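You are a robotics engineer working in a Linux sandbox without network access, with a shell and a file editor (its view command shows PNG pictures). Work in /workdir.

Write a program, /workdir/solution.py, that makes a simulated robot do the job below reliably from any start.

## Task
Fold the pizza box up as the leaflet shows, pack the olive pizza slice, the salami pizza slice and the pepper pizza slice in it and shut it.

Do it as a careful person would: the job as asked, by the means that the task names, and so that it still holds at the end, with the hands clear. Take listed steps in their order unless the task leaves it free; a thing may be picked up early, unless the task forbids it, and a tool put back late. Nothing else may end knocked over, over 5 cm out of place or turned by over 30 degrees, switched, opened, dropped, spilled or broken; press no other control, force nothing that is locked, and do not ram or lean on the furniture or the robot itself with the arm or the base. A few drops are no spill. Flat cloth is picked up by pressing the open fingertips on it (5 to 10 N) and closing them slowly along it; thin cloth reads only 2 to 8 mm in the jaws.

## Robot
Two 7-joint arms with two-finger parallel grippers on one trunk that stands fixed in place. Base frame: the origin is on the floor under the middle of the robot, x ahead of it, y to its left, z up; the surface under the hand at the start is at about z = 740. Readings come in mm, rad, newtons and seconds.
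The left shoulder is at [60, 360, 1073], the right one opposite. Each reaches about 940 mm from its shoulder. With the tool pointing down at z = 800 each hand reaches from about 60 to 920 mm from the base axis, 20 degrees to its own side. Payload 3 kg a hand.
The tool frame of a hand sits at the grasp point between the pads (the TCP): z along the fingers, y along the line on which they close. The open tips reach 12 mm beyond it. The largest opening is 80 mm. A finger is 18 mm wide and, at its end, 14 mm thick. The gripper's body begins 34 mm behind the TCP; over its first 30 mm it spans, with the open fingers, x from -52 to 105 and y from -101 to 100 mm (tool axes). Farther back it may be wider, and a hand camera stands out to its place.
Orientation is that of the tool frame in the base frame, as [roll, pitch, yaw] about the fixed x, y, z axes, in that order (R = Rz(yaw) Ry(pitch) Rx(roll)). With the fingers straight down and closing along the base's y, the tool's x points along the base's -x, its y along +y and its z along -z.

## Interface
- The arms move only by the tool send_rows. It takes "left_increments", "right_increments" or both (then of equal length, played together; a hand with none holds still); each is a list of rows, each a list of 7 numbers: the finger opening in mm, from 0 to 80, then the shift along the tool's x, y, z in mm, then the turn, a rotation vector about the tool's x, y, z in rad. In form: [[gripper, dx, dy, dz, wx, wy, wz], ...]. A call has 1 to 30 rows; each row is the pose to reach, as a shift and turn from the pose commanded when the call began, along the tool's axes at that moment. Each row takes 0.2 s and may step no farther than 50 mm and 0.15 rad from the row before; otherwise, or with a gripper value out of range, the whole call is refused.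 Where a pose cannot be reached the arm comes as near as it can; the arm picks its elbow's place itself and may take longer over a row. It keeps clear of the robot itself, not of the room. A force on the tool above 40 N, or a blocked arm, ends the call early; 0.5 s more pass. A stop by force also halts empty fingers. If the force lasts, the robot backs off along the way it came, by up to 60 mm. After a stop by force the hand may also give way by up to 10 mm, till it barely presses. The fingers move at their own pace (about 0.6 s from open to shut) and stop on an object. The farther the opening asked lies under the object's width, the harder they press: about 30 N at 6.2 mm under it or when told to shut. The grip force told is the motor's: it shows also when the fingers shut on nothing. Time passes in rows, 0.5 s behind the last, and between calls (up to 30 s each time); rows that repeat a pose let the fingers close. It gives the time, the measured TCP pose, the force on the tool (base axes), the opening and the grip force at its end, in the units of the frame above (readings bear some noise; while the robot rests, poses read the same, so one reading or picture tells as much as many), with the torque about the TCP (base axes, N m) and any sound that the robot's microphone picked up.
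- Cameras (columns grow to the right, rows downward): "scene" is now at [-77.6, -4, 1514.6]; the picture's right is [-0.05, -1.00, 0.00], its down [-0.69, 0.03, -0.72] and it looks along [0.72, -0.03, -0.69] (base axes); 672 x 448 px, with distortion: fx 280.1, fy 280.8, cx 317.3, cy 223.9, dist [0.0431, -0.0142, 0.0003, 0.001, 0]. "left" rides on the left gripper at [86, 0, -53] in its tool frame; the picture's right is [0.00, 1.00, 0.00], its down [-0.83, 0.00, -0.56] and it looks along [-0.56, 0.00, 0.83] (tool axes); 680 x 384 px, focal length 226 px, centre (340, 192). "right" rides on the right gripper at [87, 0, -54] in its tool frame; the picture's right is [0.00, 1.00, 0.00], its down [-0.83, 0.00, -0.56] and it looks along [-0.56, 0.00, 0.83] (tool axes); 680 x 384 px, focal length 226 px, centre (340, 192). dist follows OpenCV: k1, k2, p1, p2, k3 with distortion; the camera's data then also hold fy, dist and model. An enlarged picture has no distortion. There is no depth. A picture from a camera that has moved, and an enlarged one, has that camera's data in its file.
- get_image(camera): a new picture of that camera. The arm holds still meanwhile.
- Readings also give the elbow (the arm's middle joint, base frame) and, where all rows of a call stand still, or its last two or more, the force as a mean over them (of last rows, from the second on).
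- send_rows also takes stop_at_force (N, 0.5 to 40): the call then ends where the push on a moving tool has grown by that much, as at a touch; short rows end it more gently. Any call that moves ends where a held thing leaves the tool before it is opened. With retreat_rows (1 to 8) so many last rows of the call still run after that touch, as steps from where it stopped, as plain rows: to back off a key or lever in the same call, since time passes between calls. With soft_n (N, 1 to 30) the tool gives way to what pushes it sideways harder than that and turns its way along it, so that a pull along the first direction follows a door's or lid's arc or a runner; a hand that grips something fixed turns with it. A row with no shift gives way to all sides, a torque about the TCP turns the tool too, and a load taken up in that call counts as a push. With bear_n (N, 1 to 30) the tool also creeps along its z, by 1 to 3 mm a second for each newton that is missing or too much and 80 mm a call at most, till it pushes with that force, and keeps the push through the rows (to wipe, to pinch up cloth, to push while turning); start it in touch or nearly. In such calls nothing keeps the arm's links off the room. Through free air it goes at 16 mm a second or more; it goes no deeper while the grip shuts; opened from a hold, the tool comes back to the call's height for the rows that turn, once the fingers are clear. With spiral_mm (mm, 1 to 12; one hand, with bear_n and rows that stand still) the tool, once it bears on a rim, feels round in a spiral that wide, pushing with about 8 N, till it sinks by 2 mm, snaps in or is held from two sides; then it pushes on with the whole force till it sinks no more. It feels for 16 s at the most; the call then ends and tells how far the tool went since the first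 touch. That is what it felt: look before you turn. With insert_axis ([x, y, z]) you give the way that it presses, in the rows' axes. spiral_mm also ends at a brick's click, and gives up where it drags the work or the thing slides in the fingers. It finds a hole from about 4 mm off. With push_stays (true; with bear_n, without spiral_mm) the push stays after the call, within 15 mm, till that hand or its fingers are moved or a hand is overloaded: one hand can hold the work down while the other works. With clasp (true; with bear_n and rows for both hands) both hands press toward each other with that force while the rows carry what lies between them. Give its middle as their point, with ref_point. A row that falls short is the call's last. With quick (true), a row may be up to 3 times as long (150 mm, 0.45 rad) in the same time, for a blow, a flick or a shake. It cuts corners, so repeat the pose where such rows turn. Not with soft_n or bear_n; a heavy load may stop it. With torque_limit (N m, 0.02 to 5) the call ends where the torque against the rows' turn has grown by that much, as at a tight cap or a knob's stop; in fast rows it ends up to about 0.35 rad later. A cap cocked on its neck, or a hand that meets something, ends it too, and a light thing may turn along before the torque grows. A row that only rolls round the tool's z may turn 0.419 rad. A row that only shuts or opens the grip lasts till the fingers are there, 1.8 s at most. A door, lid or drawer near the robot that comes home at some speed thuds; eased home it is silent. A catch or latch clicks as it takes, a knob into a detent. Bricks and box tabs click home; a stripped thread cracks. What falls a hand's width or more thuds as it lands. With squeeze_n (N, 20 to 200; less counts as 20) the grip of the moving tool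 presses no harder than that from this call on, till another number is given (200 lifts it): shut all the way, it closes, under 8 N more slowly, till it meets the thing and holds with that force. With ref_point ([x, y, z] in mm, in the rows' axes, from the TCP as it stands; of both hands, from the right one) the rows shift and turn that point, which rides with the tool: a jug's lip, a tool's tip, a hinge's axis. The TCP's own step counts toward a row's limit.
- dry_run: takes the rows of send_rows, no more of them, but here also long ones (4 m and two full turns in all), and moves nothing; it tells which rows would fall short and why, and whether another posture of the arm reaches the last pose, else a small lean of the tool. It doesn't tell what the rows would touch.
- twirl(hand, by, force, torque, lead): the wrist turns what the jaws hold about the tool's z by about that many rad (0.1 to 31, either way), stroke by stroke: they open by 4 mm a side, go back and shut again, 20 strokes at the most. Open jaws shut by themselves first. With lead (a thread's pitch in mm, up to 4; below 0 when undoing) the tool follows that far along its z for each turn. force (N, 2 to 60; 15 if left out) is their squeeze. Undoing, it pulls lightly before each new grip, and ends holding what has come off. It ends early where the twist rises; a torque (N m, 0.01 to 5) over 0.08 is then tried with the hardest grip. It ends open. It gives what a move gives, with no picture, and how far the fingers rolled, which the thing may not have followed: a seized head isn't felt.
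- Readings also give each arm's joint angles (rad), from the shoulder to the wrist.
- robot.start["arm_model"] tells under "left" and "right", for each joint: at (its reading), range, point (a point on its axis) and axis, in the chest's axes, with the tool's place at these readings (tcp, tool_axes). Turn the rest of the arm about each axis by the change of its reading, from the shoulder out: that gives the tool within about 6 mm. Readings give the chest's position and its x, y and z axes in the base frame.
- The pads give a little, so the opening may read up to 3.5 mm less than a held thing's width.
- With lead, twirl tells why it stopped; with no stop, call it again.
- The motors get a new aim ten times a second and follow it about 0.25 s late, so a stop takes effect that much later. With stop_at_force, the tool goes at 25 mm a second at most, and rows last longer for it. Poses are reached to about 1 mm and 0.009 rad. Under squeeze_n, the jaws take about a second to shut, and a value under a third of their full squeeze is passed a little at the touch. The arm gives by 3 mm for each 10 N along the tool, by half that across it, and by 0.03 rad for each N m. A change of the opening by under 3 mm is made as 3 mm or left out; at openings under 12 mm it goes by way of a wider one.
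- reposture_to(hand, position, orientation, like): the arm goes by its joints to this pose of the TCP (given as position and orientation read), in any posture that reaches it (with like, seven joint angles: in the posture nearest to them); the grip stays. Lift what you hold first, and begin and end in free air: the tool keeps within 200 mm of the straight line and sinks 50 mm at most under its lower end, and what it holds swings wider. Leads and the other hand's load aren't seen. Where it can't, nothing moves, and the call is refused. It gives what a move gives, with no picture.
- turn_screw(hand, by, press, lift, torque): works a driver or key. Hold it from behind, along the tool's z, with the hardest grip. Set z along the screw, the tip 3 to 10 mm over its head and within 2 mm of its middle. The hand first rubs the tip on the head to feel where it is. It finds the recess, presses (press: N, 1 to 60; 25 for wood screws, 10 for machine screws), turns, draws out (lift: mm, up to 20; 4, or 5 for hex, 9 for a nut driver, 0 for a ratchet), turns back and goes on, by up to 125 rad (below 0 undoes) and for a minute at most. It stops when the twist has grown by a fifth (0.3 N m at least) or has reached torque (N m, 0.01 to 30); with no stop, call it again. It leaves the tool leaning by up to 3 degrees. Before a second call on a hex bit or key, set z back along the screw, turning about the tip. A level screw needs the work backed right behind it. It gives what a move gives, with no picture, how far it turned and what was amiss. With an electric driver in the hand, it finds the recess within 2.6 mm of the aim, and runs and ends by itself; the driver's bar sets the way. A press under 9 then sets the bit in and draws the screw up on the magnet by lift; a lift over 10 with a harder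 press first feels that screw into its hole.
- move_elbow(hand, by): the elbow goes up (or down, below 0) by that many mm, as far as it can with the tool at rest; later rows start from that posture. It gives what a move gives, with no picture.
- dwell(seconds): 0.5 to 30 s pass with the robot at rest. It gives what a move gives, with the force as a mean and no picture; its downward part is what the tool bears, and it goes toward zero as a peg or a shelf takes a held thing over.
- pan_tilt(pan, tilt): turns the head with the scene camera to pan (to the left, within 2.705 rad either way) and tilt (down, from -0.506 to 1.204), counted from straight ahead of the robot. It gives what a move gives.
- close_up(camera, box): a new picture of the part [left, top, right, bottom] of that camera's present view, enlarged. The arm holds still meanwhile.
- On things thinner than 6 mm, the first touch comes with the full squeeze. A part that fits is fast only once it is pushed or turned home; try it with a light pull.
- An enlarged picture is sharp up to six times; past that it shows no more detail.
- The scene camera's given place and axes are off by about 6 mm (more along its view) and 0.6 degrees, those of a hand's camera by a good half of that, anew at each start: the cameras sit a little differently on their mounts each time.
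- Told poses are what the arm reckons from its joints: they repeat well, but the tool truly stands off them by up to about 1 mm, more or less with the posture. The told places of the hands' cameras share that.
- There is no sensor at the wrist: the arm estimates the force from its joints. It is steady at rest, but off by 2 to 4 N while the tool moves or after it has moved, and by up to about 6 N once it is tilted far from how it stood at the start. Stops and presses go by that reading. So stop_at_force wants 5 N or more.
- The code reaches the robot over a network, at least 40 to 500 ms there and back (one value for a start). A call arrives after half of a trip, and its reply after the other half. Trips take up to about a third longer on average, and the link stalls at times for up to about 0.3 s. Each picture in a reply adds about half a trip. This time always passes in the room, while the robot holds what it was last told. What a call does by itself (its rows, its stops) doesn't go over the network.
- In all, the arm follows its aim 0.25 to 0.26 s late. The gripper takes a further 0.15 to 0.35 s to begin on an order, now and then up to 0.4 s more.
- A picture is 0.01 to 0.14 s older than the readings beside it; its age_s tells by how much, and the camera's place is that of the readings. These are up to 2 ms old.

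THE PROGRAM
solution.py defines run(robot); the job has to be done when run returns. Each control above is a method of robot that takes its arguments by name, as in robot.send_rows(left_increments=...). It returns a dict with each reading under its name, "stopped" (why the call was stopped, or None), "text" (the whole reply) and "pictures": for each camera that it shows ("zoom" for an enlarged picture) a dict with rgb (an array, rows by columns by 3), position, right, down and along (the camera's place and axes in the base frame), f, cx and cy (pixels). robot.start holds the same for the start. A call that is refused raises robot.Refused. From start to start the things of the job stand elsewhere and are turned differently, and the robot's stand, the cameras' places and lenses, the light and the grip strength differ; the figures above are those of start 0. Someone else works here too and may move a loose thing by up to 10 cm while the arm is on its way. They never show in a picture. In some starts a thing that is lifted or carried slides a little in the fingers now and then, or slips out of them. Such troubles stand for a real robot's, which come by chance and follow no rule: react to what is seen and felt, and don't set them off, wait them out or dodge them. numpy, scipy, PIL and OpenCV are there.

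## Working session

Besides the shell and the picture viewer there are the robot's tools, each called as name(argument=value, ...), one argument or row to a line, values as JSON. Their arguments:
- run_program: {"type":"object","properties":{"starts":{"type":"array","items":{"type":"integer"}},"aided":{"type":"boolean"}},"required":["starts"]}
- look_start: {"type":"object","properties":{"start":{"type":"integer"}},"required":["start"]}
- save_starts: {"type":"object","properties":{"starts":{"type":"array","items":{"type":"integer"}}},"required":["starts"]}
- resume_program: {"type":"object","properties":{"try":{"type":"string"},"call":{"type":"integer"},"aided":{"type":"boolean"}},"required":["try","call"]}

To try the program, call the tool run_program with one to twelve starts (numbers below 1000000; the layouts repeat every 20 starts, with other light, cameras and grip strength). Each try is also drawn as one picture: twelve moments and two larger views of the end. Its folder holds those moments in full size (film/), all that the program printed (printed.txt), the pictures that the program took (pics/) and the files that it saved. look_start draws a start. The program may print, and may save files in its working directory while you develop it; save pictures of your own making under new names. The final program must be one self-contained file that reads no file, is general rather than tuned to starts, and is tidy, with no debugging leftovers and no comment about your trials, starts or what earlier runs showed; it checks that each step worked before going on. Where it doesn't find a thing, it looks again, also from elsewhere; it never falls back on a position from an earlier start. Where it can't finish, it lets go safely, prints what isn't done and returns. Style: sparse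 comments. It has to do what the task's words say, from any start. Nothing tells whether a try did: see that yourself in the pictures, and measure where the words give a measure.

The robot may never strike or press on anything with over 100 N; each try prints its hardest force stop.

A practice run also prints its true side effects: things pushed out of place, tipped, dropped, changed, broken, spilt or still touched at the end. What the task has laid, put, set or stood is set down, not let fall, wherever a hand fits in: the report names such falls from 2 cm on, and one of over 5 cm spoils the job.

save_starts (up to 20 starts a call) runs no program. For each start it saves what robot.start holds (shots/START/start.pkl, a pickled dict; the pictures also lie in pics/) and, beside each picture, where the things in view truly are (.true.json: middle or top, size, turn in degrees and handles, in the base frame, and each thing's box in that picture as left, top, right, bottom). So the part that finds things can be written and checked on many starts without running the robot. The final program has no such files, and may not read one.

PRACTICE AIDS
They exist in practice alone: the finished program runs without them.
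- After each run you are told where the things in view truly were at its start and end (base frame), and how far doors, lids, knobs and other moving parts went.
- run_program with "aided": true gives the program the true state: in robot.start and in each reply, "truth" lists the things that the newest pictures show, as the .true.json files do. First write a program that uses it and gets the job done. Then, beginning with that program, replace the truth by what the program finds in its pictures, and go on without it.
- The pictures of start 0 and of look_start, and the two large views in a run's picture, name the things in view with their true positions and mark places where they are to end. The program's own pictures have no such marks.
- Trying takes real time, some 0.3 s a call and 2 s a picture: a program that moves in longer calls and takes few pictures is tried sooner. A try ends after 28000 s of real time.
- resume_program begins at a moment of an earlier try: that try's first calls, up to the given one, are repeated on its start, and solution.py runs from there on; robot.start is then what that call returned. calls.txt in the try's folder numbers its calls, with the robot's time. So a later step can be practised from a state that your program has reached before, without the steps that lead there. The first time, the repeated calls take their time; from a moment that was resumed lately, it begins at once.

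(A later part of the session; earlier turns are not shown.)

```bash
cd /workdir && cat dev/hooks.py && sed -n 320,532p src/d_job.py
```

```text
# ---- dev hooks
import pickle, time, traceback
from PIL import Image
np.set_printoptions(precision=1, suppress=True, linewidth=220)
TN = {'front': 'front wall', 'top': 'wall top', 'inner': 'inner wall', 'back': 'back wall', 'lid': 'lid', 'flap': 'lid flap'}
for s_, n_ in ((-1, 'right'), (1, 'left')):
    TN['side', s_] = n_ + ' side'; TN['wing', s_] = n_ + ' lid wing'; TN['ear', s_, 1] = n_ + ' front ear'; TN['ear', s_, -1] = n_ + ' back ear'
def ab(k): return k if isinstance(k, str) else k[0][0] + ('n' if k[1] < 0 else 'f') + ('' if len(k) < 3 else 'F' if k[2] > 0 else 'B')
class Spy:
    def __init__(s, robot): s.r = robot; s.start = robot.start; s.Refused = robot.Refused; s.T = {}; s.n = 0; s.log = open('log.txt', 'w'); s.k = 0
    def __getattr__(s, name):
        def f(**kw):
            r = getattr(s.r, name)(**kw); s.n += 1
            for t in r.get('truth') or []: s.T[t['name'].replace('pizza box ', '')] = t
            if name == 'send_rows':
                s.say('  mv', [(h[0], len(kw[h + '_increments']), vec(*r[h + '_position']), vec(*r[h + '_ft_force']), r[h + '_finger_gap'], r[h + '_finger_force']) for h in HANDS if h + '_increments' in kw], r['time_s'])
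            if r.get('stopped'): s.say('   stop:', r['stopped'][:90], loud='left the tool' not in r['stopped'])
            for line in r.get('text', '').split('\n'):
                if 'out of reach' in line or line.startswith('heard'): s.say('   !', line.replace('out of reach, approached as far as the arm can', 'OOR')[:170], loud='click, click' not in line)
            return r
        return f
    def say(s, *a, loud=False):
        t = ' '.join(map(str, a)).replace('array', ''); s.log.write(f'[{s.n}] {t}\n'); s.log.flush()
        if loud: print(t)
_view, _look = Workplace.view, Workplace.look
def view(self, camera, around=None):
    v = _view(self, camera, around); self.robot.__dict__.setdefault('views', []).append((camera, v)); return v
def look(self, doubts=None, cameras=(), shapes=({},)):
    kw = dict(shapes=shapes)
    R = self.robot; R.T = {}; R.views = []; before = dict(self.state); t0 = time.process_time(); err = None
    try: out = _look(self, doubts, cameras, **kw)
    except Failed as e: err = e
    R.k += 1; s = self.state; T = R.T
    pickle.dump(dict(views=[(c, {**v.picture, 'rgb': cv2.imencode('.png', v.rgb)[1]}, v.mount.copy(), v.blockers) for c, v in R.views], before=before, after=dict(s), doubts=doubts, truth=T, holder=self.holder, fixed=set(self.fixed), kw=kw), open(f'look{R.k:03d}.pkl', 'wb'))
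    t = T.get('pizza box'); d = f"d=({s['x'] - t['centre'][0]:.1f},{s['y'] - t['centre'][1]:.1f},{(s['yaw'] - t['yaw']) % 360 - 180:.1f}) tilt={t.get('tilt')}" if t else ''
    ang = ' '.join(f"{ab(k)}={s[k]:.0f}" + (f"/{T[TN[k]]['now']:.0f}" if TN[k] in T else '') for k in NAMES[1:] if abs(s[k]) > 3 or abs(T.get(TN[k], {}).get('now', 0)) > 3)
    bad = err or any(TN[k] in T and abs(T[TN[k]]['now'] - s[k]) > (4 if k in ('back', 'lid') else 13) for k in NAMES[1:]) or t and np.hypot(s['x'] - t['centre'][0], s['y'] - t['centre'][1]) > 4.5 or (not err and out > 20)
    R.say(f"L{R.k} {sys._getframe(1).f_code.co_name} ({s['x']:.0f},{s['y']:.0f},{s['yaw']:.0f}) {d} ok={self.share:.2f} n={len(R.views)} {ang} {time.process_time() - t0:.1f}s", 'LOST' if err else '', loud=LOUD > 1)
    if LOUD == 1 and bad: print(f"L{R.k} {sys._getframe(1).f_code.co_name} {d} ok={self.share:.2f}", 'LOST' if err else f'moved={out:.0f}', *[f"{ab(k)}={s[k]:.0f}/{T[TN[k]]['now']:.0f}" for k in NAMES[1:] if TN[k] in T and abs(T[TN[k]]['now'] - s[k]) > 4])
    if err: raise err
    return out
import sys
def probe(self, tag, cams=None):
    R = self.robot
    if tag.startswith('width'): return R.say(tag)
    if not PROBE: return
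    R.T = {}; st = sys._getframe(1).f_code.co_name; R.p = R.__dict__.get('p', 0) + 1
    if not any(p in (st, tag) for p in PROBE): return
    for c in cams or (['left'] if 'front' in st else ['right', 'scene']):
        v = self.close_up() if c == 'scene' else self.view(c); Image.fromarray(v.rgb).save(f'p{R.p}{c[0]}.png')
    T = R.T; Q, t = stand(self.state)['base']; b = T.get('pizza box')
    R.say(f'  P{R.p} {tag}', f"box{(vec(*b['centre']) - t) @ Q}" if b else '', ' '.join(f"{ab(k)}={T[TN[k]]['now']:.1f}" for k in NAMES[1:] if abs(T.get(TN[k], {}).get('now', 0)) > 3 and st != 'lay' and (st not in ('shut', 'lower_lid', 'tuck_flap') or k in ('back', 'lid') or k[0] == 'wing' or k[0] == 'ear' and k[2] < 0)),
          *[f"{k[0]}{(vec(*T[k + ' pizza slice']['centre']) - t) @ Q}" for k in KINDS if st == 'lay' and k + ' pizza slice' in T], *[f"|{h[0]}{(self.arms.pose(h)[0] + 12 * self.arms.pose(h)[1][:, 2] - t) @ Q} F{self.arms.force(h) @ Q} g{self.arms.gap(h)}/{self.arms.reading[h + '_finger_force']}" for h in HANDS if h != self.holder and (st not in ('shut', 'lower_lid', 'tuck_flap') or h == 'right')], f"tilt={b.get('tilt')}" if b else '', loud=True)
_fs = find_slices
def find_slices(view, around, reach):
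    f = _fs(view, around, reach); R = SPY[0]; R.f = R.__dict__.get('f', 0) + 1; T = {k: R.T.get(k + ' pizza slice') for k in KINDS}
    pickle.dump(dict(pic={**view.picture, 'rgb': cv2.imencode('.png', view.rgb)[1]}, mount=view.mount, around=around, reach=reach, truth=T), open(f'sl{R.f:03d}.pkl', 'wb'))
    R.say(f'S{R.f}', sys._getframe(1).f_code.co_name, *[f"{k[0]}{m[:3] - T[k]['centre']}{(m[3] - T[k]['yaw'] + 90) % 180 - 90:.0f} {m[4:]}/{T[k].get('tilt')}" if T[k] else f'{k[0]}@{m}' for k, m in f.items()], loud=LOUD > 1)
    return f
SPY = []
_clear = Job.clear
def clear(self):
    R = self.robot; R.c = R.__dict__.get('c', 0) + 1; R.T = {}
    if self.wide:
        Image.fromarray(self.close_up(60).rgb).save(f'fail{R.c}.png'); T = R.T; b = T.get('pizza box')
        R.say(f'FAIL{R.c} n={R.n}', b and (b['centre'], b['yaw'], b.get('tilt')), [(k[0], self.local(vec(*t['centre'])).round(), t['yaw'], t.get('tilt')) for k, t in T.items() if 'slice' in k] if self.state['wing', 1] > 40 else ' '.join(f"{ab(k)}={T[TN[k]]['now']:.0f}" for k in NAMES[1:] if abs(T.get(TN[k], {}).get('now', 0)) > 3), loud=True)
    return _clear(self)
Job.clear = clear
Workplace.probe = probe
Arms.force = lambda self, hand: vec(*self.reading[hand + '_ft_force'])
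Workplace.view, Workplace.look = view, look
_carry_go = Arms.go
DROPS = []
def go(self, left=None, right=None, **kw):
    fr = sys._getframe(1); names = []
    while fr: names.append(fr.f_code.co_name); fr = fr.f_back
    job = JOB[0]
    if DROPS and 'lay' in names and left and job.taken_from:
        poses = self.fill({'left': left}, 3, 2); n = SPY[0].__dict__.get('lays', 0)
        if DROPS[0] is not None:
            for i, q in enumerate(poses):
                if DROPS[0](*job.local(q['left'][0])):
                    DROPS.pop(0); DROPS.insert(0, None); P = [w['left'] for w in poses]
                    _carry_go(self, left=P[i % 6:i + 1:6] + jaws(58, 2), **kw); self.robot.dwell(seconds=.52); g = q['left'][2]
                    _carry_go(self, left=jaws(g, 1)); SPY[0].say('DROP at', job.local(q['left'][0]), loud=True); break
    return _carry_go(self, left, right, **kw)
_lay = Job.lay
def lay(self, place, tilt):
    try: return _lay(self, place, tilt)
    finally:
        if DROPS: DROPS.pop(0)
        SPY[0].say('lay', place, f'tilt={tilt}', loud=LOUD > 1)
Arms.go, Job.lay, JOB = go, lay, []
def run(robot):
    robot = Spy(robot); job = Job(robot); SPY.append(robot); JOB.append(job)
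    if RESUME:
        d = pickle.load(open(RESUME, 'rb')); aim = d.pop('aim'); wide = d.pop('wide'); job.__dict__.update(d); job.wide = View(wide, job.mounts['scene'])
        job.arms.aim = aim
        if 'fixed' not in d and job.state['front'] > 80: job.fix({**FRONTS[-1], NEAR: 89.3, FAR: 89.8, ('ear', 1, 1): 90, ('ear', -1, 1): 90})
    for name in STAGES:
        try:
            if DIRECT: getattr(job, name)()
            else: attempt(job, *[p[1:] for p in STEPS if p[1].__name__ == name][0])
        except Exception as e:
            print('ABORT', name, repr(e), [(f.name, f.lineno) for f in traceback.extract_tb(e.__traceback__)][1:], job.arms.reading['left_joint angles'], job.arms.reading['right_joint angles'])
            if job.wide: Image.fromarray(job.close_up().rgb).save('abort.png')
            return
        job.arms.reading = robot.dwell(seconds=.51)
        pickle.dump({**{k: v for k, v in job.__dict__.items() if k not in ('robot', 'arms', 'wide')}, 'aim': job.arms.aim, 'wide': job.wide.picture}, open(f'ck_{name}.pkl', 'wb'))
        robot.say(f'== {name} t={job.arms.reading["time_s"]:.0f} n={robot.n}' + (f' edge={job.edge} tray={job.tray_side:.0f}' if name == 'survey' else ''), loud=LOUD > 1 or name == STAGES[-1])
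                return
            self.arms.move(hand, [over(lean, start, 40, 110), over(rest, start, 40, 80)])
            self.pinch(hand, over(rest, start, 40))
            self.arms.move(hand, [over(lean, a, 0) for a in [start, *arc(start, top)]])
            self.robot.dwell(seconds=hold)
            self.arms.move(hand, [over(lean, a, 0) for a in arc(top, stay)]
                           + [over(rest, stay, 0)] + jaws(30) + [over(rest, stay, 30, 130)])
            self.state[ear] = stay
            self.look({ear: 8, side: 3}, [hand])
        raise Failed('an ear does not stay in')

    def fold_front_ears(self):
        if self.state['ear', 1, 1] < 64:
            self.hold('left')
            self.lid_out()
            self.fold_ear('right', 1, 1, -1)
            self.arms.park('right')
        self.lengthwise()
        self.hold('right', 88)
        self.fold_ear('left', -1, 1, -1)

    def raise_front(self):
        """The right hand tips the box so that a left finger gets under the front, which it then lifts."""
        def shovel(angle):
            lean = rot(EX, -min(35, 90 - angle))
            edge = vec(-55 + 50 * ramp(angle, 25, 60), 106.5 + 107.5 * cos(angle), HALF + 107.5 * sin(angle))
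            return self.at(edge + lean @ (0, HALF, -15), lean @ DOWN, 80, (0, 40, 12))

        for _ in range(3):
            if self.state['front'] > 22:
                return
            self.hold('right', 88)
            held = self.arms.aim['right'][0]
            tipped = [(held + self.way(203 - 203 * cos(a), 0, 203 * sin(a)), None, 0) for a in arc(0, 18, 3)]
            p, R, _ = shovel(13)
            self.arms.go(left=[(p + self.way(0, 40, 110), R, 80), (p + self.way(0, 40, 60), R, 80)])
            self.arms.go(right=tipped)
            self.arms.go(left=[(p + self.way(0, 40, 0), R, 80), (p, R, 80)], step=12)
            self.arms.go(right=tipped[::-1] + [(held, None, 0)])
            self.arms.go(left=[shovel(a) for a in [*arc(13, 88, 5), *arc(88, 30, 10)]])
            self.arms.go(left=[self.arms.lifted('left', 0), (self.arms.aim['left'][0] + self.way(0, 45, 0), None, 80),
                               self.at(vec(-10, 230, 150), DOWN, 70)], step=20)
            self.state['front'] = 37
            self.look({'front': 16, 'top': 3, ('ear', 1, 1): 5, ('ear', -1, 1): 5, FAR: 3}, ['left'])
        raise Failed('the front wall does not come up')

    def roll_front(self):
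        """One finger rolls the inner wall over the ears while the other backs the front wall."""
        def push(angle):
            return self.at(vec(0, 108 + 100 * cos(angle), HALF + 100 * sin(angle)), DOWN, 70, (0, -49, 12))

        def roll(angle, out=0., gap=70, back=None):
            top, r = min(.85 * angle, 84), 43 if angle < 90 else 29
            p = vec(0, 106.5 + out, 52.5) + rot(EX, top) @ (0, 0, 7) + rot(EX, angle) @ (0, HALF, r)
            gap = gap if back is None else back - p[1]
            return self.at(p, DOWN, gap, (0, -gap / 2 - 14 * (angle < 90), 12))

        def shove(angle, lift=0):
            p = vec(0, 106.5, HALF) + rot(EX, angle) @ (0, 43, -HALF)
            return self.at(p + (0, lift, 2 * lift), rot(EX, -35) @ DOWN, 38, (0, 19, 12))

        self.hold('right', 88)
        if self.state['top'] < 25:
            p, R, _ = self.at(vec(0, 230, 38), DOWN, 70, (0, -49, 12))
            self.arms.go(left=[(p + 70 * EZ, R, 70), (p, R, 70)], step=25)
            self.arms.go(left=[push(a) for a in arc(25, 90)] + [roll(a) for a in arc(0, 98)], step=10)
            # Easing off lets an ear that was swept inwards spring back against the front wall.
            self.arms.go(left=[roll(a, 4) for a in (90, 82, 76, 76, *arc(76, 125, 5))]
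                         + [roll(125, 3.5, gap) for gap in (62, 54, 46, 40)], step=5)
        elif self.state['front'] < 80:
            self.arms.go(left=[shove(40, 50), shove(40, 8)])
            self.arms.go(left=[shove(a) for a in arc(40, 88)] + [roll(125, 3, back=109.5)], step=5, turn=4)
            self.probe('shove')
        if self.state['front'] < 80:
            self.arms.go(left=[roll(a, 3 - 3 * ramp(a, 130, 155), back=109.5) for a in arc(125, 156, 5)], step=5)
            self.probe('156')
        else:
            self.arms.go(left=[self.at(vec(0, 99, z), DOWN, 29) for z in (140, 80)])
        self.lock_front()

    def lock_front(self):
        """Squeezes the two walls together; rocking the hand lifts the tabs to their slots and then pushes them in."""
        def squeeze(width, z, lean, gap=None):
            p = vec(0, 108.5 - width + 18 * sin(max(lean, 0)), z)
            return self.at(p, rot(EX, lean) @ DOWN, width if gap is None else gap, (0, -width / 2, 12))

        def rock(*leans):
            self.arms.go(left=[squeeze(10 + 18 * abs(sin(a)), 15 - .25 * a, a, 0) for a in leans], turn=1.5, squeeze_n=200)

        self.arms.go(left=[squeeze(*at) for at in ((29, 22, 6), (31, 9, 11), (27, 10.5, 8), (23, 12, 5), (19, 13.5, 1))],
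                     step=3, turn=2)
        for _ in range(4):
            rock(-7, -7, -7, -7, -7, 0, 0, 0, 0)
            self.probe('rock')
            closed = self.arms.gap('left') < 10.2
            rock(12, 12, 12)
            self.probe('shear')
            if closed:
                break
        self.arms.go(left=jaws(36) + [self.at(vec(0, 100, 85), DOWN, 36)], step=15)
        self.probe('open')
        self.look({'front': 4, 'inner': 4, FAR: 3}, ['left'], FRONTS[1:4])
        if self.state['front'] < 80:
            raise Failed('the inner wall springs back')
        self.arms.go(left=jaws(0) + [self.at(vec(0, 101, 55), DOWN, 0, (0, 0, 12))], step=5)
        self.arms.go(left=jaws(0, 18), bear_n=30, may_stop=True)
        self.probe('press')
        self.arms.go(left=[self.arms.lifted('left', 25), self.at(vec(-40, 170, 150), DOWN, 40)], step=25)
        if self.arms.clicks < 2:
            raise Failed('the tabs do not click home')
        self.fix({**FRONTS[-1], NEAR: 89.3, FAR: 89.8})
        self.wall_rest = 89

    def fold_back_ears(self):
        """An ear that does not rest square would block the back wall, so it is also squeezed against its side."""
        self.lengthwise()
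        self.hold('left', 90)
        for s in (-1, 1):
            self.fold_ear('right', s, -1, s)
        for s in (1, -1):
            def tuck(y, gap, clear=1.5, z=20):
                return self.at(vec(s * (103 + clear - gap / 2), y, z), frame(-EZ, -EY), gap, (0, 0, 12))

            ear = 'ear', s, -1
            for _ in range(4):
                if self.state[ear] > 84:
                    break
                self.arms.go(right=[tuck(-135, 42, 4, 110), tuck(-135, 42, 4, 65)])
                self.arms.go(right=[tuck(-135, 42, 4), tuck(-120, 42, 3), tuck(-90, 41), tuck(-84, 37), tuck(-78, 33),
                                    tuck(-74, 29, 1), tuck(-70, 25, .5), tuck(-68, 21, 0), *[tuck(-68, 17, 0)] * 3], step=8)
                self.probe('tuck')
                self.arms.go(right=[tuck(-74, 29), tuck(-84, 37), tuck(-90, 42, 3), tuck(-125, 42, 4),
                                    tuck(-125, 42, 4, 130)], step=12)
                self.state[ear] = 87
                self.look({ear: 6}, ['right'])
            else:
                raise Failed('a back ear does not rest square')
        self.arms.park('right')

    def raise_lid(self):
        """Lifts back wall and lid by the flap and bends all three creases, so that they give when the lid is shut."""
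        over = self.astride('flap', 0 * EX, -EX)

        def lift(*stations):
            self.arms.go(right=[over(flap, 0, 30, angles={'back': back, 'lid': lid})
                                for back, lid, flap in between(*stations)], step=25)

        self.hold('left', 90)
        self.bring(self.edge + 140, -110, -32)
        self.arms.go(right=[over(50, 70, 200), over(15, 70, 100)])
        self.pinch('right', over(15, 70, 30))
        lift((self.state['back'], self.state['lid'], 15), (40, 5, 15), (70, 12, 10), (92, 23, 0))
        self.probe('up', ['scene', 'left'])
        lift((92, 23, 0), (70, 27, 8), (48, 42, 15))
        self.probe('up', ['scene', 'left'])
        lift((48, 42, 15), (30, 15, 15))
        self.state.update(back=30, lid=15)
        self.fix({('ear', -1, -1): 89.5, ('ear', 1, -1): 90})
        self.place((self.state['x'], self.state['y'], -12), hands=HANDS)
        self.fold('right', over, 'flap', 15, 120, 30)
        self.arms.go(right=jaws(50) + [over(62, 50, 80), over(30, 48, 110, -10)])
        self.look({'back': 5, 'lid': 4, 'flap': 8}, ['right'])

    def fold_flap(self):
        """Lays the flap flat on the lid between the jaws, so that it rests just past square."""
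        over = self.astride('flap', 0 * EX, -EX)

        def crimp(*steps):
            return [over(0, gap, r, upper - gap / 2) for r, gap, upper in steps]

        for hold in (2.5, 2.5, 6, 6):
            if self.state['flap'] > 97.5:
                self.arms.park('right')
                return
            self.arms.go(right=crimp((75, 48, 22), (45, 48, 22)), step=15)
            self.arms.go(right=crimp((30, 48, 22), (6, 48, 22), (-1, 46, 22), (-6, 37, 21), (-8, 25, 19), (-9, 17, 15),
                                     (-10, 12, 10), *[(-10, 0, 2)] * 3), step=6)
            self.robot.dwell(seconds=hold)
            self.arms.go(right=crimp((-10, 20, 18), (-6, 30, 27), (2, 36, 28), (14, 40, 26), (90, 48, 30)), step=10)
            self.state['flap'] = 99
            self.look({'back': 4, 'lid': 3, 'flap': 14}, ['right'])
        raise Failed('the flap does not stay folded')

    def fold_wings(self):
        """Each hand pinches a wing; one holds the box while the other folds."""
        self.for_packing()
        overs = {hand: self.astride(('wing', s), -18 * EY, -EY) for hand, s in zip(HANDS, (-1, 1))}
        self.approach(lambda: self.arms.go(**{h: [over(50, 70, 150), over(20, 70, 100)] for h, over in overs.items()}))
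        self.arms.go(**{hand: [over(20, 70, 32)] * 2 + jaws(0) for hand, over in overs.items()}, step=12)
        if not all(1.2 < self.arms.gap(hand) < 7 for hand in HANDS):
            raise Failed('a wing is not between the fingers')
        for hand, s in (('right', 1), ('left', -1)):
            self.fold(hand, overs[hand], ('wing', s), 20, 108, 32)
        self.arms.go(**{hand: jaws(42) + [over(56, 42, 110)] for hand, over in overs.items()})
        self.arms.park('right', 'left')
        self.look({('wing', 1): 8, ('wing', -1): 8, 'lid': 3})
        if min(self.state['wing', s] for s in (-1, 1)) < 40:
            raise Failed('a wing does not stay up')

    def slices(self):
        """Where the slices lie, as the head sees them; the left hand looks for any that it misses."""
        def level(y):
            return vec(self.edge + 230, y, TABLE + 11, 0, 0, 0)

        found = {}
        for y in (300, -100):
            found |= find_slices(self.view('scene', level(y)[:3] + vec(*product((-250, 250), (-280, 280), (-11,)))), level(y), 280)
        for y in (-100, 150, 400):
            if len(found) < len(KINDS):
                self.arms.go(left=[(vec(self.edge + 150, y, 980), DOWN, None)])
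                found = find_slices(self.view('left'), level(y), 280) | found
        return found
```

resume_program(
  try="072_start312",
  call=169,
  aided=true,
)

```text
start 312: the program ran to its end; ended at 672 s after 180 calls; force stops 0; side effects: pizza salami was dropped, not set down; salami pizza slice was let fall 11 cm into its place; picture: runs/079_start312/film.png
truly, at the start (base frame, mm): pizza box middle [678.0, -198.0, 741.0], turned 171.0 degrees; olive pizza slice middle [778.0, 232.0, 753.0], turned 103.0 degrees; pizza box inside top [678.0, -200.0, 743.0], turned 171.0 degrees; salami pizza slice middle [697.0, 209.0, 753.0], turned 106.0 degrees; pepper pizza slice middle [616.0, 185.0, 753.0], turned 109.0 degrees; pizza box right back ear middle [532.0, -309.0, 741.0], turned to 0.0 degrees (shut 90.0, open 0.0); pizza box back wall middle [658.0, -329.0, 741.0], turned to -0.0 degrees (shut 90.0, open 0.0); pizza box right side middle [552.0, -179.0, 741.0], turned to 0.0 degrees (shut 90.0, open 0.0); pizza tray middle [697.0, 209.0, 745.0], turned 106.0 degrees; pizza box right lid wing middle [521.0, -440.0, 741.0], turned to 0.0 degrees (shut 90.0, open 0.0); pizza box lid middle [638.0, -454.0, 741.0], turned to 0.0 degrees (shut 90.0, open 0.0); pizza box left back ear middle [783.0, -348.0, 741.0], turned to 0.0 degrees (shut 90.0, open 0.0); pizza box left side middle [804.0, -218.0, 741.0], turned to 0.0 degrees (shut 90.0, open 0.0); pizza box right front ear middle [573.0, -48.0, 741.0], turned to -0.0 degrees (shut 90.0, open 0.0); pizza box front wall middle [699.0, -68.0, 741.0], turned to -0.0 degrees (shut 90.0, open 0.0); pizza box left lid wing middle [753.0, -476.0, 741.0], turned to 0.0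 degrees (shut 90.0, open 0.0)
truly, at the end (base frame, mm): pizza box middle [659.0, -45.0, 741.0], turned 90.0 degrees; olive pizza slice middle [599.0, -38.0, 752.0], turned 90.0 degrees; pizza box inside top [657.0, -45.0, 743.0], turned 90.0 degrees; salami pizza slice middle [657.0, -23.0, 752.0], turned 90.0 degrees; pepper pizza slice middle [616.0, 185.0, 753.0], turned 109.0 degrees; pizza box left lid wing middle [435.0, -155.0, 842.0], turned to 52.0 degrees (shut 90.0, open 0.0); pizza box right lid wing middle [434.0, 64.0, 842.0], turned to 51.8 degrees (shut 90.0, open 0.0); pizza tray middle [697.0, 209.0, 745.0], turned 106.0 degrees; pizza box lid flap middle [364.0, -45.0, 905.0], turned to 100.0 degrees (shut 90.0, open 0.0); pizza box left back ear middle [555.0, -118.0, 767.0], turned to 88.9 degrees (shut 90.0, open 0.0); pizza box right back ear middle [555.0, 28.0, 767.0], turned to 89.3 degrees (shut 90.0, open 0.0); pizza box right side middle [658.0, 57.0, 767.0], turned to 89.1 degrees (shut 90.0, open 0.0); pizza box left side middle [659.0, -147.0, 767.0], turned to 89.3 degrees (shut 90.0, open 0.0); tea towel middle [382.0, 700.0, 853.0], its own corners [[496.0, 867.0, 851.0], [491.0, 865.0, 853.0], [492.0, 858.0, 854.0], [492.0, 854.0, 856.0]], 26% lying open; pizza box lid middle [427.0, -45.0, 828.0], turned to 13.2 degrees (shut 90.0, open 0.0)
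truly, parts that move: pizza box right back ear turns from 90 (shut) to 0 (open) degrees: 0 at the start, 0 to 150.9 on the way, 89.3 at the end; pizza box back wall turns from 90 (shut) to 0 (open) degrees: -0 at the start, -3.8 to 28.7 on the way, 25.8 at the end; pizza box right side turns from 90 (shut) to 0 (open) degrees: 0 at the start, 0 to 89.7 on the way, 89.1 at the end; pizza box right lid wing turns from 90 (shut) to 0 (open) degrees: 0 at the start, 0 to 52.9 on the way, 51.8 at the end; pizza box lid turns from 90 (shut) to 0 (open) degrees: 0 at the start, -2 to 40.7 on the way, 13.2 at the end; pizza box left back ear turns from 90 (shut) to 0 (open) degrees: 0 at the start, -32.8 to 150.3 on the way, 88.9 at the end; pizza box left side turns from 90 (shut) to 0 (open) degrees: 0 at the start, 0 to 150 on the way, 89.3 at the end; pizza box right front ear turns from 90 (shut) to 0 (open) degrees: -0 at the start, -0.5 to 146.1 on the way, 89.6 at the end
DROP at [-145.5   18.    88. ]
pack: a slice has slipped out of the fingers
FAIL1 n=25 ([658.0, -45.0, 741.0], 90.0, 0) [('o', ([-150.,   21.,   40.]), 87.0, 30), ('s', ([-256.,   38.,   13.]), 106.0, 0), ('p', ([-231.,  -43.,   13.]), 109.0, 0)]
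DROP at [-101.7    1.8  140.2]
pack: a slice has slipped out of the fingers
FAIL2 n=56 ([659.0, -45.0, 741.0], 90.0, 0) [('o', ([-81.,  -2.,  45.]), 90.0, 43), ('s', ([-256.,   38.,   13.]), 106.0, 0), ('p', ([-231.,  -43.,   13.]), 109.0, 0)]
DROP at [-61.7   5.2  88. ]
pack: a slice has slipped out of the fingers
FAIL3 n=115 ([659.0, -45.0, 741.0], 90.0, 0) [('o', ([ -8., -61.,  12.]), 90.0, 0), ('s', ([-61.,   5.,  38.]), 90.0, 32), ('p', ([-231.,  -43.,   13.]), 109.0, 0)]
DROP at [-14.7  -2.5 128. ]
pack: a slice has slipped out of the fingers
FAIL4 n=145 ([659.0, -45.0, 741.0], 90.0, 0) [('o', ([ -8., -61.,  12.]), 90.0, 0), ('s', ([-23.,  -3.,  12.]), 90.0, 0), ('p', ([-231.,  -43.,   13.]), 109.0, 0)]
pack: the salami slice is not where it can be taken
FAIL5 n=156 ([659.0, -45.0, 741.0], 90.0, 0) [('o', ([ -8., -60.,  12.]), 90.0, 0), ('s', ([-23.,  -2.,  12.]), 90.0, 0), ('p', ([-231.,  -43.,   13.]), 109.0, 0)]
pack: the salami slice is not where it can be taken
FAIL6 n=164 ([659.0, -45.0, 741.0], 90.0, 0) [('o', ([ -8., -60.,  12.]), 90.0, 0), ('s', ([-23.,  -2.,  12.]), 90.0, 0), ('p', ([-231.,  -43.,   13.]), 109.0, 0)]
pack: the salami slice is not where it can be taken
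FAIL7 n=172 ([659.0, -45.0, 741.0], 90.0, 0) [('o', ([ -8., -60.,  12.]), 90.0, 0), ('s', ([-23.,  -2.,  12.]), 90.0, 0), ('p', ([-231.,  -43.,   13.]), 109.0, 0)]
pack: the salami slice is not where it can be taken
ABORT pack Failed() [('attempt', 1406)] [0.042, -0.37, 0.026, 2.492, 0.014, 1.019, 0.058] [-0.12, -0.36, -0.021, 2.482, -0.009, 1.021, -0.131]
```

```bash
cd /workdir && grep -v "  mv" runs/079_start312/log.txt | cut -c1-220 | head -90; cat src/c_arms.py
```

```text
[2] L1 pack (658,-46,-90) d=(0.4,-0.9,-0.0) tilt=0 ok=0.86 n=1 front=90 top=88 inner=91 back=26 lid=14/14 flap=101/100 sn=89/89 wn=51/52 enF=90 enB=90/89 sf=90/89 wf=51/52 efF=90 efB=90/89 3.4s 
[3] S1 slices o[ 1.4 -0.8 -2.4]0 [0. 0.]/0 s[ 2.1 -1.1 -2.4]0 [0. 0.]/0 p[ 2.8 -0.3 -2.4]-0 [0. 0.]/0
[4] S2 slices
[6] S3 hover o[ 0.4 -1.  -2.4]-0 [0. 0.]/0 s[ 0.4 -1.2 -2.4]-0 [0. 0.]/0
[6] S4 hover s[ 0.3 -1.3 -2.4]-0 [0. 0.]/0 o[ 0.4 -1.1 -2.4]0 [0. 0.]/0
[8] S5 hover o[ 0.  -1.3 -2.4]-0 [0. 0.]/0 s[-0.1 -1.  -2.4]-0 [0. 0.]/0
[8] S6 hover o[ 0.2 -1.3 -2.4]-0 [0. 0.]/0 s[-0.1 -1.3 -2.4]-0 [0. 0.]/0
[18] DROP at [-145.5   18.    88. ]
[23] L2 approach (659,-46,-90) d=(0.9,-1.1,-0.1) tilt=0 ok=0.82 n=2 front=90/89 top=88/89 inner=91/90 back=26/26 lid=13/14 flap=101 sn=89/89 wn=51 enF=90/90 enB=90/89 sf=90/89 wf=50 efF=90/90 efB=90/89 3.4s 
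[24] width0.00 -40
[24] lay (0, -60, 0) tilt=0.0
[25] FAIL1 n=25 ([658.0, -45.0, 741.0], 90.0, 0) [('o', ([-150.,   21.,   40.]), 87.0, 30), ('s', ([-256.,   38.,   13.]), 106.0, 0), ('p', ([-231.,  -43.,   13.]), 109.0, 0)]
[31] L3 attempt (658,-46,-90) d=(-0.2,-0.8,0.1) tilt=0 ok=0.82 n=3 front=90 top=88 inner=91 back=25 lid=15/14 flap=101/100 sn=89/89 wn=48/52 enF=90 enB=90/89 sf=90/89 wf=51/52 efF=90 efB=90/89 3.4s 
[33] L4 pack (658,-46,-90) d=(0.5,-1.1,0.1) tilt=0 ok=0.83 n=1 front=90 top=88 inner=91 back=25 lid=15/14 flap=101/100 sn=89/89 wn=49/52 enF=90 enB=90/89 sf=90/89 wf=51/52 efF=90 efB=90/89 3.2s 
[34] S7 slices o[ 0.8 -0.9 -1.2]2 [27.9  8.2]/30 s[ 2.2 -0.8 -2.4]1 [0. 0.]/0 p[ 2.9 -0.8 -2.4]-0 [0. 0.]/0
[35] S8 slices
[37] S9 hover o[-0.5  0.8 -0.9]0 [28.1  7.4]/30 p[ 0.3 -0.6 -2.4]0 [0. 0.]/0
[37] S10 hover o[-0.6  0.7 -1. ]0 [27.9  6.2]/30 p[ 0.3 -0.4 -2.4]-0 [0. 0.]/0
[39] S11 hover o[-0.3  1.2 -0.7]0 [28.2  7.4]/30 p[ 0.3 -0.5 -2.4]-0 [0. 0.]/0
[39] S12 hover o[-0.4  0.6 -1. ]-0 [-28.1  -5.4]/30 p[ 0.4 -0.3 -2.4]-0 [0. 0.]/0
[43]    stop: stopped in row 1 (left hand): the held thing left the tool; the commanded pose is now the 
[49] DROP at [-101.7    1.8  140.2]
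[54] L5 approach (659,-46,-90) d=(0.2,-1.0,-0.0) tilt=0 ok=0.84 n=2 front=90/89 top=88/89 inner=91/90 back=26/26 lid=14/13 flap=101 sn=89/89 wn=50 enF=90/90 enB=90/89 sf=90/89 wf=51 efF=90/90 efB=90/89 3.2s 
[55] width0.00 -40
[55] lay (0, -60, 0) tilt=25.0
[56] FAIL2 n=56 ([659.0, -45.0, 741.0], 90.0, 0) [('o', ([-81.,  -2.,  45.]), 90.0, 43), ('s', ([-256.,   38.,   13.]), 106.0, 0), ('p', ([-231.,  -43.,   13.]), 109.0, 0)]
[62] L6 attempt (658,-45,-90) d=(-1.1,-0.3,0.2) tilt=0 ok=0.82 n=3 front=90 top=88 inner=91 back=25 lid=15/13 flap=101/100 sn=89/89 wn=48/52 enF=90 enB=90/89 sf=90/89 wf=51/52 efF=90 efB=90/89 3.5s 
[64] L7 pack (658,-46,-90) d=(-0.6,-0.6,0.2) tilt=0 ok=0.81 n=1 front=90 top=88 inner=91 back=25 lid=15/13 flap=101/100 sn=89/89 wn=49/52 enF=90 enB=90/89 sf=90/89 wf=52/52 efF=90 efB=90/89 3.8s 
[65] S13 slices s[ 2.  -0.9 -2.4]0 [0. 0.]/0 p[ 2.8 -0.3 -2.4]1 [0. 0.]/0
[66] S14 slices o[-0.  -0.1 -0.5]1 [-43.4   2.4]/43
[68] S15 hover o[ 0.1  0.5 -2. ]-0 [-43.6   0.7]/43
[68] S16 hover o[ 0.1  0.3 -1.7]-0 [43.2 -0.4]/43
[70] S17 hover o[ 0.2  0.4 -2.1]-0 [-43.7   0.8]/43
[70] S18 hover o[ 0.2  0.  -2. ]-0 [-43.1  -0.2]/43
[81] L8 approach (659,-46,-90) d=(-0.0,-0.7,0.1) tilt=0 ok=0.83 n=2 front=90/89 top=88/89 inner=91/90 back=26/26 lid=14/13 flap=101 sn=89/89 wn=49 enF=90/90 enB=90/89 sf=90/89 wf=51 efF=90/90 efB=90/89 3.7s 
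[82] width0.91 -5
[85] lay (0, -60, 0) tilt=20.0
[87] L9 pack (659,-46,-90) d=(0.2,-0.8,0.0) tilt=0 ok=0.85 n=1 front=90 top=88 inner=91 back=25 lid=15/13 flap=101/100 sn=89/89 wn=51/52 enF=90 enB=90/89 sf=90/89 wf=51/52 efF=90 efB=90/89 3.5s 
[88] S19 slices s[ 2.  -0.9 -2.4]0 [0. 0.]/0 p[ 2.7 -0.3 -2.4]1 [0. 0.]/0
[89] S20 slices o[ 0.9 -0.6 -1.4]0 [0. 0.]/0
[91] S21 hover s[ 0.4 -0.6 -2.4]-0 [0. 0.]/0 p[ 0.5 -0.  -2.4]-0 [0. 0.]/0
[91] S22 hover p[ 0.4  0.  -2.4]-0 [0. 0.]/0 s[ 0.4 -0.4 -2.4]0 [0. 0.]/0
[93] S23 hover s[ 0.6 -2.3 -2.4]-0 [0. 0.]/0 p[ 0.2 -0.8 -2.4]-1 [0. 0.]/0
[93] S24 hover s[ 0.7 -2.5 -2.4]-0 [0. 0.]/0 p[-0.1 -0.9 -2.4]-0 [0. 0.]/0
[100]    stop: stopped in row 1 (left hand): the held thing left the tool; the commanded pose is now the 
[108] DROP at [-61.7   5.2  88. ]
[113] L10 approach (660,-46,-90) d=(0.7,-0.5,0.1) tilt=0 ok=0.83 n=2 front=90/89 top=88/89 inner=91/90 back=26/26 lid=14/13 flap=101 sn=89/89 wn=50 enF=90/90 enB=90/89 sf=90/89 wf=51 efF=90/90 efB=90/89 2.9s 
[114] width0.00 -40
[114] lay (40, 30, 90) tilt=0.0
[115] FAIL3 n=115 ([659.0, -45.0, 741.0], 90.0, 0) [('o', ([ -8., -61.,  12.]), 90.0, 0), ('s', ([-61.,   5.,  38.]), 90.0, 32), ('p', ([-231.,  -43.,   13.]), 109.0, 0)]
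[121] L11 attempt (658,-45,-90) d=(-0.7,-0.4,0.2) tilt=0 ok=0.82 n=3 front=90 top=88 inner=91 back=25 lid=15/13 flap=101/100 sn=89/89 wn=48/52 enF=90 enB=90/89 sf=90/89 wf=51/52 efF=90 efB=90/89 3.7s 
[123] L12 pack (659,-46,-90) d=(-0.1,-0.7,0.2) tilt=0 ok=0.82 n=1 front=90 top=88 inner=91 back=25 lid=15/13 flap=101/100 sn=89/89 wn=49/52 enF=90 enB=90/89 sf=90/89 wf=51/52 efF=90 efB=90/89 3.3s 
[124] S25 slices p[ 2.5 -0.4 -2.4]0 [0. 0.]/0
[125] S26 slices s[-0.1 -0.  -0.5]1 [-32.6   2.6]/32 o[ 1.  -0.5 -1.4]0 [0. 0.]/0
[127] S27 hover s[ 0.2 -0.4 -2.6]-0 [-33.1   0.7]/32 o[ 1.2  0.8 -1.4]0 [0. 0.]/0
[127] S28 hover s[ 0.2 -0.4 -3. ]-1 [-32.4   0.2]/32
[129] S29 hover s[ 0.6 -0.2 -1.7]-0 [-32.4   0.4]/32 o[ 0.9  0.1 -1.4]-0 [0. 0.]/0
[129] S30 hover s[ 0.6 -0.  -2.3]-0 [31.7  0.3]/32
[138] DROP at [-14.7  -2.5 128. ]
[143] L13 approach (660,-46,-90) d=(0.6,-0.5,0.1) tilt=0 ok=0.81 n=2 front=90/89 top=88/89 inner=91/90 back=25/26 lid=14/13 flap=101 sn=89/89 wn=49 enF=90/90 enB=90/89 sf=90/89 wf=51 efF=90/90 efB=90/89 3.2s 
[144] width0.00 -40
[144] lay (40, 30, 90) tilt=20.0
[145] FAIL4 n=145 ([659.0, -45.0, 741.0], 90.0, 0) [('o', ([ -8., -61.,  12.]), 90.0, 0), ('s', ([-23.,  -3.,  12.]), 90.0, 0), ('p', ([-231.,  -43.,   13.]), 109.0, 0)]
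[151] L14 attempt (658,-45,-90) d=(-0.7,-0.4,0.2) tilt=0 ok=0.83 n=3 front=90 top=88 inner=91 back=25 lid=15/13 flap=101/100 sn=89/89 wn=48/52 enF=90 enB=90/89 sf=90/89 wf=51/52 efF=90 efB=90/89 3.6s 
[153] L15 pack (659,-46,-90) d=(0.3,-0.6,0.1) tilt=0 ok=0.86 n=1 front=90 top=88 inner=91 back=25 lid=15/13 flap=101/100 sn=89/89 wn=49/52 enF=90 enB=90/89 sf=90/89 wf=51/52 efF=90 efB=90/89 3.2s 
[154] S31 slices p[ 2.5 -0.4 -2.4]0 [0. 0.]/0
[155] S32 slices o[ 0.8 -0.4 -1.4]1 [0. 0.]/0 s[ 1.4 -0.4 -1.4]0 [0. 0.]/0
[156] FAIL5 n=156 ([659.0, -45.0, 741.0], 90.0, 0) [('o', ([ -8., -60.,  12.]), 90.0, 0), ('s', ([-23.,  -2.,  12.]), 90.0, 0), ('p', ([-231.,  -43.,   13.]), 109.0, 0)]
[159] L16 attempt (658,-45,-90) d=(-0.6,-0.4,0.2) tilt=0 ok=0.83 n=3 front=90 top=88 inner=91 back=25 lid=15/13 flap=101/100 sn=89/89 wn=48/52 enF=90 enB=90/89 sf=90/89 wf=51/52 efF=90 efB=90/89 3.5s 
[161] L17 pack (659,-46,-90) d=(0.3,-0.6,0.1) tilt=0 ok=0.86 n=1 front=90 top=88 inner=91 back=25 lid=15/13 flap=101/100 sn=89/89 wn=49/52 enF=90 enB=90/89 sf=90/89 wf=51/52 efF=90 efB=90/89 3.1s 
[162] S33 slices p[ 2.4 -0.4 -2.4]1 [0. 0.]/0
[163] S34 slices o[ 0.8 -0.4 -1.4]1 [0. 0.]/0 s[ 1.4 -0.4 -1.4]0 [0. 0.]/0
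[164] FAIL6 n=164 ([659.0, -45.0, 741.0], 90.0, 0) [('o', ([ -8., -60.,  12.]), 90.0, 0), ('s', ([-23.,  -2.,  12.]), 90.0, 0), ('p', ([-231.,  -43.,   13.]), 109.0, 0)]
[167] L18 attempt (658,-45,-90) d=(-0.7,-0.4,0.2) tilt=0 ok=0.83 n=3 front=90 top=88 inner=91 back=25 lid=15/13 flap=101/100 sn=89/89 wn=48/52 enF=90 enB=90/89 sf=90/89 wf=51/52 efF=90 efB=90/89 3.7s 
[169] L19 pack (659,-46,-90) d=(0.3,-0.6,0.1) tilt=0 ok=0.86 n=1 front=90 top=88 inner=91 back=25 lid=15/13 flap=101/100 sn=89/89 wn=49/52 enF=90 enB=90/89 sf=90/89 wf=51/52 efF=90 efB=90/89 3.2s 
[170] S35 slices p[ 2.4 -0.4 -2.4]1 [0. 0.]/0
[171] S36 slices o[ 0.9 -0.4 -1.4]1 [0. 0.]/0 s[ 1.4 -0.4 -1.4]0 [0. 0.]/0
[172] FAIL7 n=172 ([659.0, -45.0, 741.0], 90.0, 0) [('o', ([ -8., -60.,  12.]), 90.0, 0), ('s', ([-23.,  -2.,  12.]), 90.0, 0), ('p', ([-231.,  -43.,   13.]), 109.0, 0)]
[175] L20 attempt (658,-45,-90) d=(-0.6,-0.4,0.1) tilt=0 ok=0.83 n=3 front=90 top=88 inner=91 back=25 lid=15/13 flap=101/100 sn=89/89 wn=48/52 enF=90 enB=90/89 sf=90/89 wf=51/52 efF=90 efB=90/89 3.6s 
[177] L21 pack (659,-46,-90) d=(0.4,-0.6,0.1) tilt=0 ok=0.85 n=1 front=90 top=88 inner=91 back=25 lid=15/13 flap=101/100 sn=89/89 wn=49/52 enF=90 enB=90/89 sf=90/89 wf=51/52 efF=90 efB=90/89 3.3s 
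[178] S37 slices p[ 2.5 -0.5 -2.4]0 [0. 0.]/0
[179] S38 slices o[ 0.9 -0.4 -1.4]1 [0. 0.]/0 s[ 1.4 -0.3 -1.4]0 [0. 0.]/0


# ---------------------------------------------------------------- moving

class Arms:
    """Plays paths of waypoints (position, axes, opening); None keeps that part as it is."""

    PARK = {'left': (480, 330, 1060), 'right': (480, -420, 1060)}

    def __init__(self, robot):
        self.robot, self.reading, self.clicks = robot, robot.start, 0
        self.aim = {hand: (*self.pose(hand), min(self.gap(hand), 80)) for hand in HANDS}

    def pose(self, hand):
        return (vec(*self.reading[hand + '_position']),
                Rotation.from_euler('xyz', self.reading[hand + '_orientation']).as_matrix())

    def gap(self, hand):
        return max(self.reading[hand + '_finger_gap'], 0)

    def capsules(self, camera):
        """The arms as (end, end, radius), less what is behind that camera."""
        out = []
        for hand in HANDS:
            (p, R), gap = self.pose(hand), self.gap(hand) / 2
            parts = [((0, k * (gap + 7), 4), (0, k * (gap + 13), -34), 16) for k in (-1, 1)]
            if hand != camera:
                parts += [((0, -75, -65), (0, 75, -65), 38), ((-30, 0, -65), (95, 0, -62), 26),
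                          ((0, 0, -110), (0, 0, -260), 62)]
                model, joints = self.robot.start['arm_model'][hand], []
                Q, t = np.eye(3), vec(*self.reading['chest position'])
                for point, axis, a, b in zip(*map(model.get, ('point', 'axis', 'at')), self.reading[hand + '_joint angles']):
                    joints.append(Q @ point + t)
                    Q = Q @ rot(axis, np.degrees(b - a))
                    t = joints[-1] - Q @ point
                out += [(joints[3], joints[5], 105), (joints[5], joints[6], 70)]
            out += [(p + R @ a, p + R @ b, radius) for a, b, radius in parts]
        return out

    def lifted(self, hand, by, gap=None):
        return self.aim[hand][0] + by * EZ, None, gap

    def drawn_back(self, hand, by, gap=None):
        p, R, _ = self.aim[hand]
        return p - by * R[:, 2], None, gap

    def fill(self, paths, step, turn):
        """Waypoints in small steps, the hands keeping pace with each other."""
        now = {hand: self.aim[hand] for hand in paths}
        poses = []
        for i in range(max(map(len, paths.values()))):
            goal = {h: [a if b is None else b for a, b in zip(now[h], path[min(i, len(path) - 1)])]
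                    for h, path in paths.items()}
            shift = {h: goal[h][0] - now[h][0] for h in paths}
            swing = {h: Rotation.from_matrix(now[h][1].T @ goal[h][1]).as_rotvec() for h in paths}
            n = int(np.ceil(max(1, *[max(np.linalg.norm(shift[h]) / step, np.degrees(np.linalg.norm(swing[h])) / turn)
                                     for h in paths]) - 1e-4))
            poses += [{h: (now[h][0] + k * shift[h], now[h][1] @ cv2.Rodrigues(k * swing[h])[0], goal[h][2])
                       for h in paths} for k in np.arange(1, n + 1) / n]
            now = poses[-1]
        return poses

    def rows(self, poses):
        return {hand + '_increments': [
            [float(gap), *((p - self.aim[hand][0]) @ self.aim[hand][1]).tolist(),
             *Rotation.from_matrix(self.aim[hand][1].T @ R).as_rotvec().tolist()]
            for p, R, gap in (pose[hand] for pose in poses)] for hand in poses[0]}

    def go(self, left=None, right=None, step=40, turn=8, may_stop=False, **options):
        """Returns True when the path was played to its end; a stop is a failure unless may_stop."""
        paths = {hand: path for hand, path in zip(HANDS, (left, right)) if path}
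        poses = self.fill(paths, step, turn)
        while poses:
            part, poses = poses[:30], poses[30:]
            self.reading = self.robot.send_rows(**self.rows(part), **options)
            self.clicks += str(self.reading.get('heard')).count('click')
            stop = self.reading['stopped']
            row = int(re.search(r'row (\d+)|$', stop).group(1) or 1) if stop else len(part)
            self.aim.update(part[min(row, len(part)) - 1])
            short = [h for h in paths if h + ' hand out of reach' in self.reading['text']]
            miss = max([np.linalg.norm(self.pose(h)[0] - self.aim[h][0]) for h in short], default=0)
            for hand in paths if stop else short if miss > 1.5 else ():
                self.aim[hand] = (*self.pose(hand), self.aim[hand][2])
            if stop and 'left the tool' in stop:
                rest = part[row:] + poses or part[-1:]
                poses = self.fill({h: [pose[h] for pose in rest] for h in paths}, step, turn)
            elif stop or miss > 5:
                if may_stop:
                    return False
                raise Failed(stop or 'a pose is out of reach')
        return True

    def move(self, hand, path, **options):
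        return self.go(**{hand: path}, **options)

    def park(self, *hands):
        for hand in hands:
            p = vec(*self.PARK[hand])
            self.reading = self.robot.reposture_to(hand=hand, position=p.tolist(), orientation=[np.pi, 0, np.pi],
                                                   like=[0, 0, 0, 2.2, 0, 1.0, 0])
            self.aim[hand] = p, DOWN, self.aim[hand][2]
```

View /workdir/runs/079_start312/fail5.png

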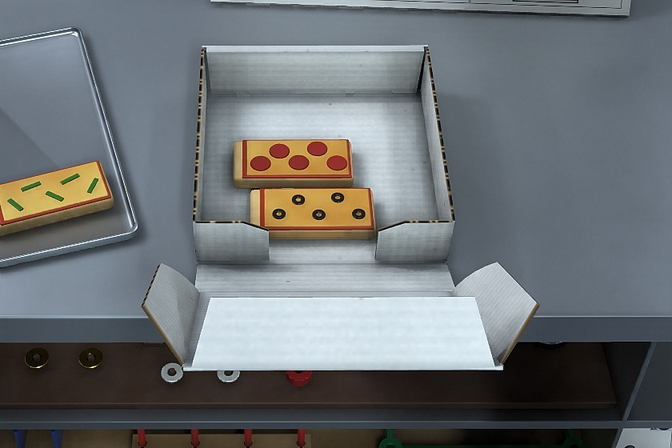

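```bash
cd /workdir && DROPS="lambda x,y,z: x>-108, None, lambda x,y,z: x>-185, None, lambda x,y,z: x>-45, None" TRIES=8 python3 dev/build.py "pack+" 1 072_start312 fold_wings
```

```text
/workdir/runs/072_start312 {'survey': '18', 'fold_near_side': '40', 'fold_far_side': '56', 'fold_front_ears': '81', 'raise_front': '91', 'roll_front': '109', 'fold_back_ears': '132', 'raise_lid': '147', 'fold_flap': '155', 'fold_wings': '169', 'pack': '246', 'lower_lid': '259', 'shut': '268'}
```

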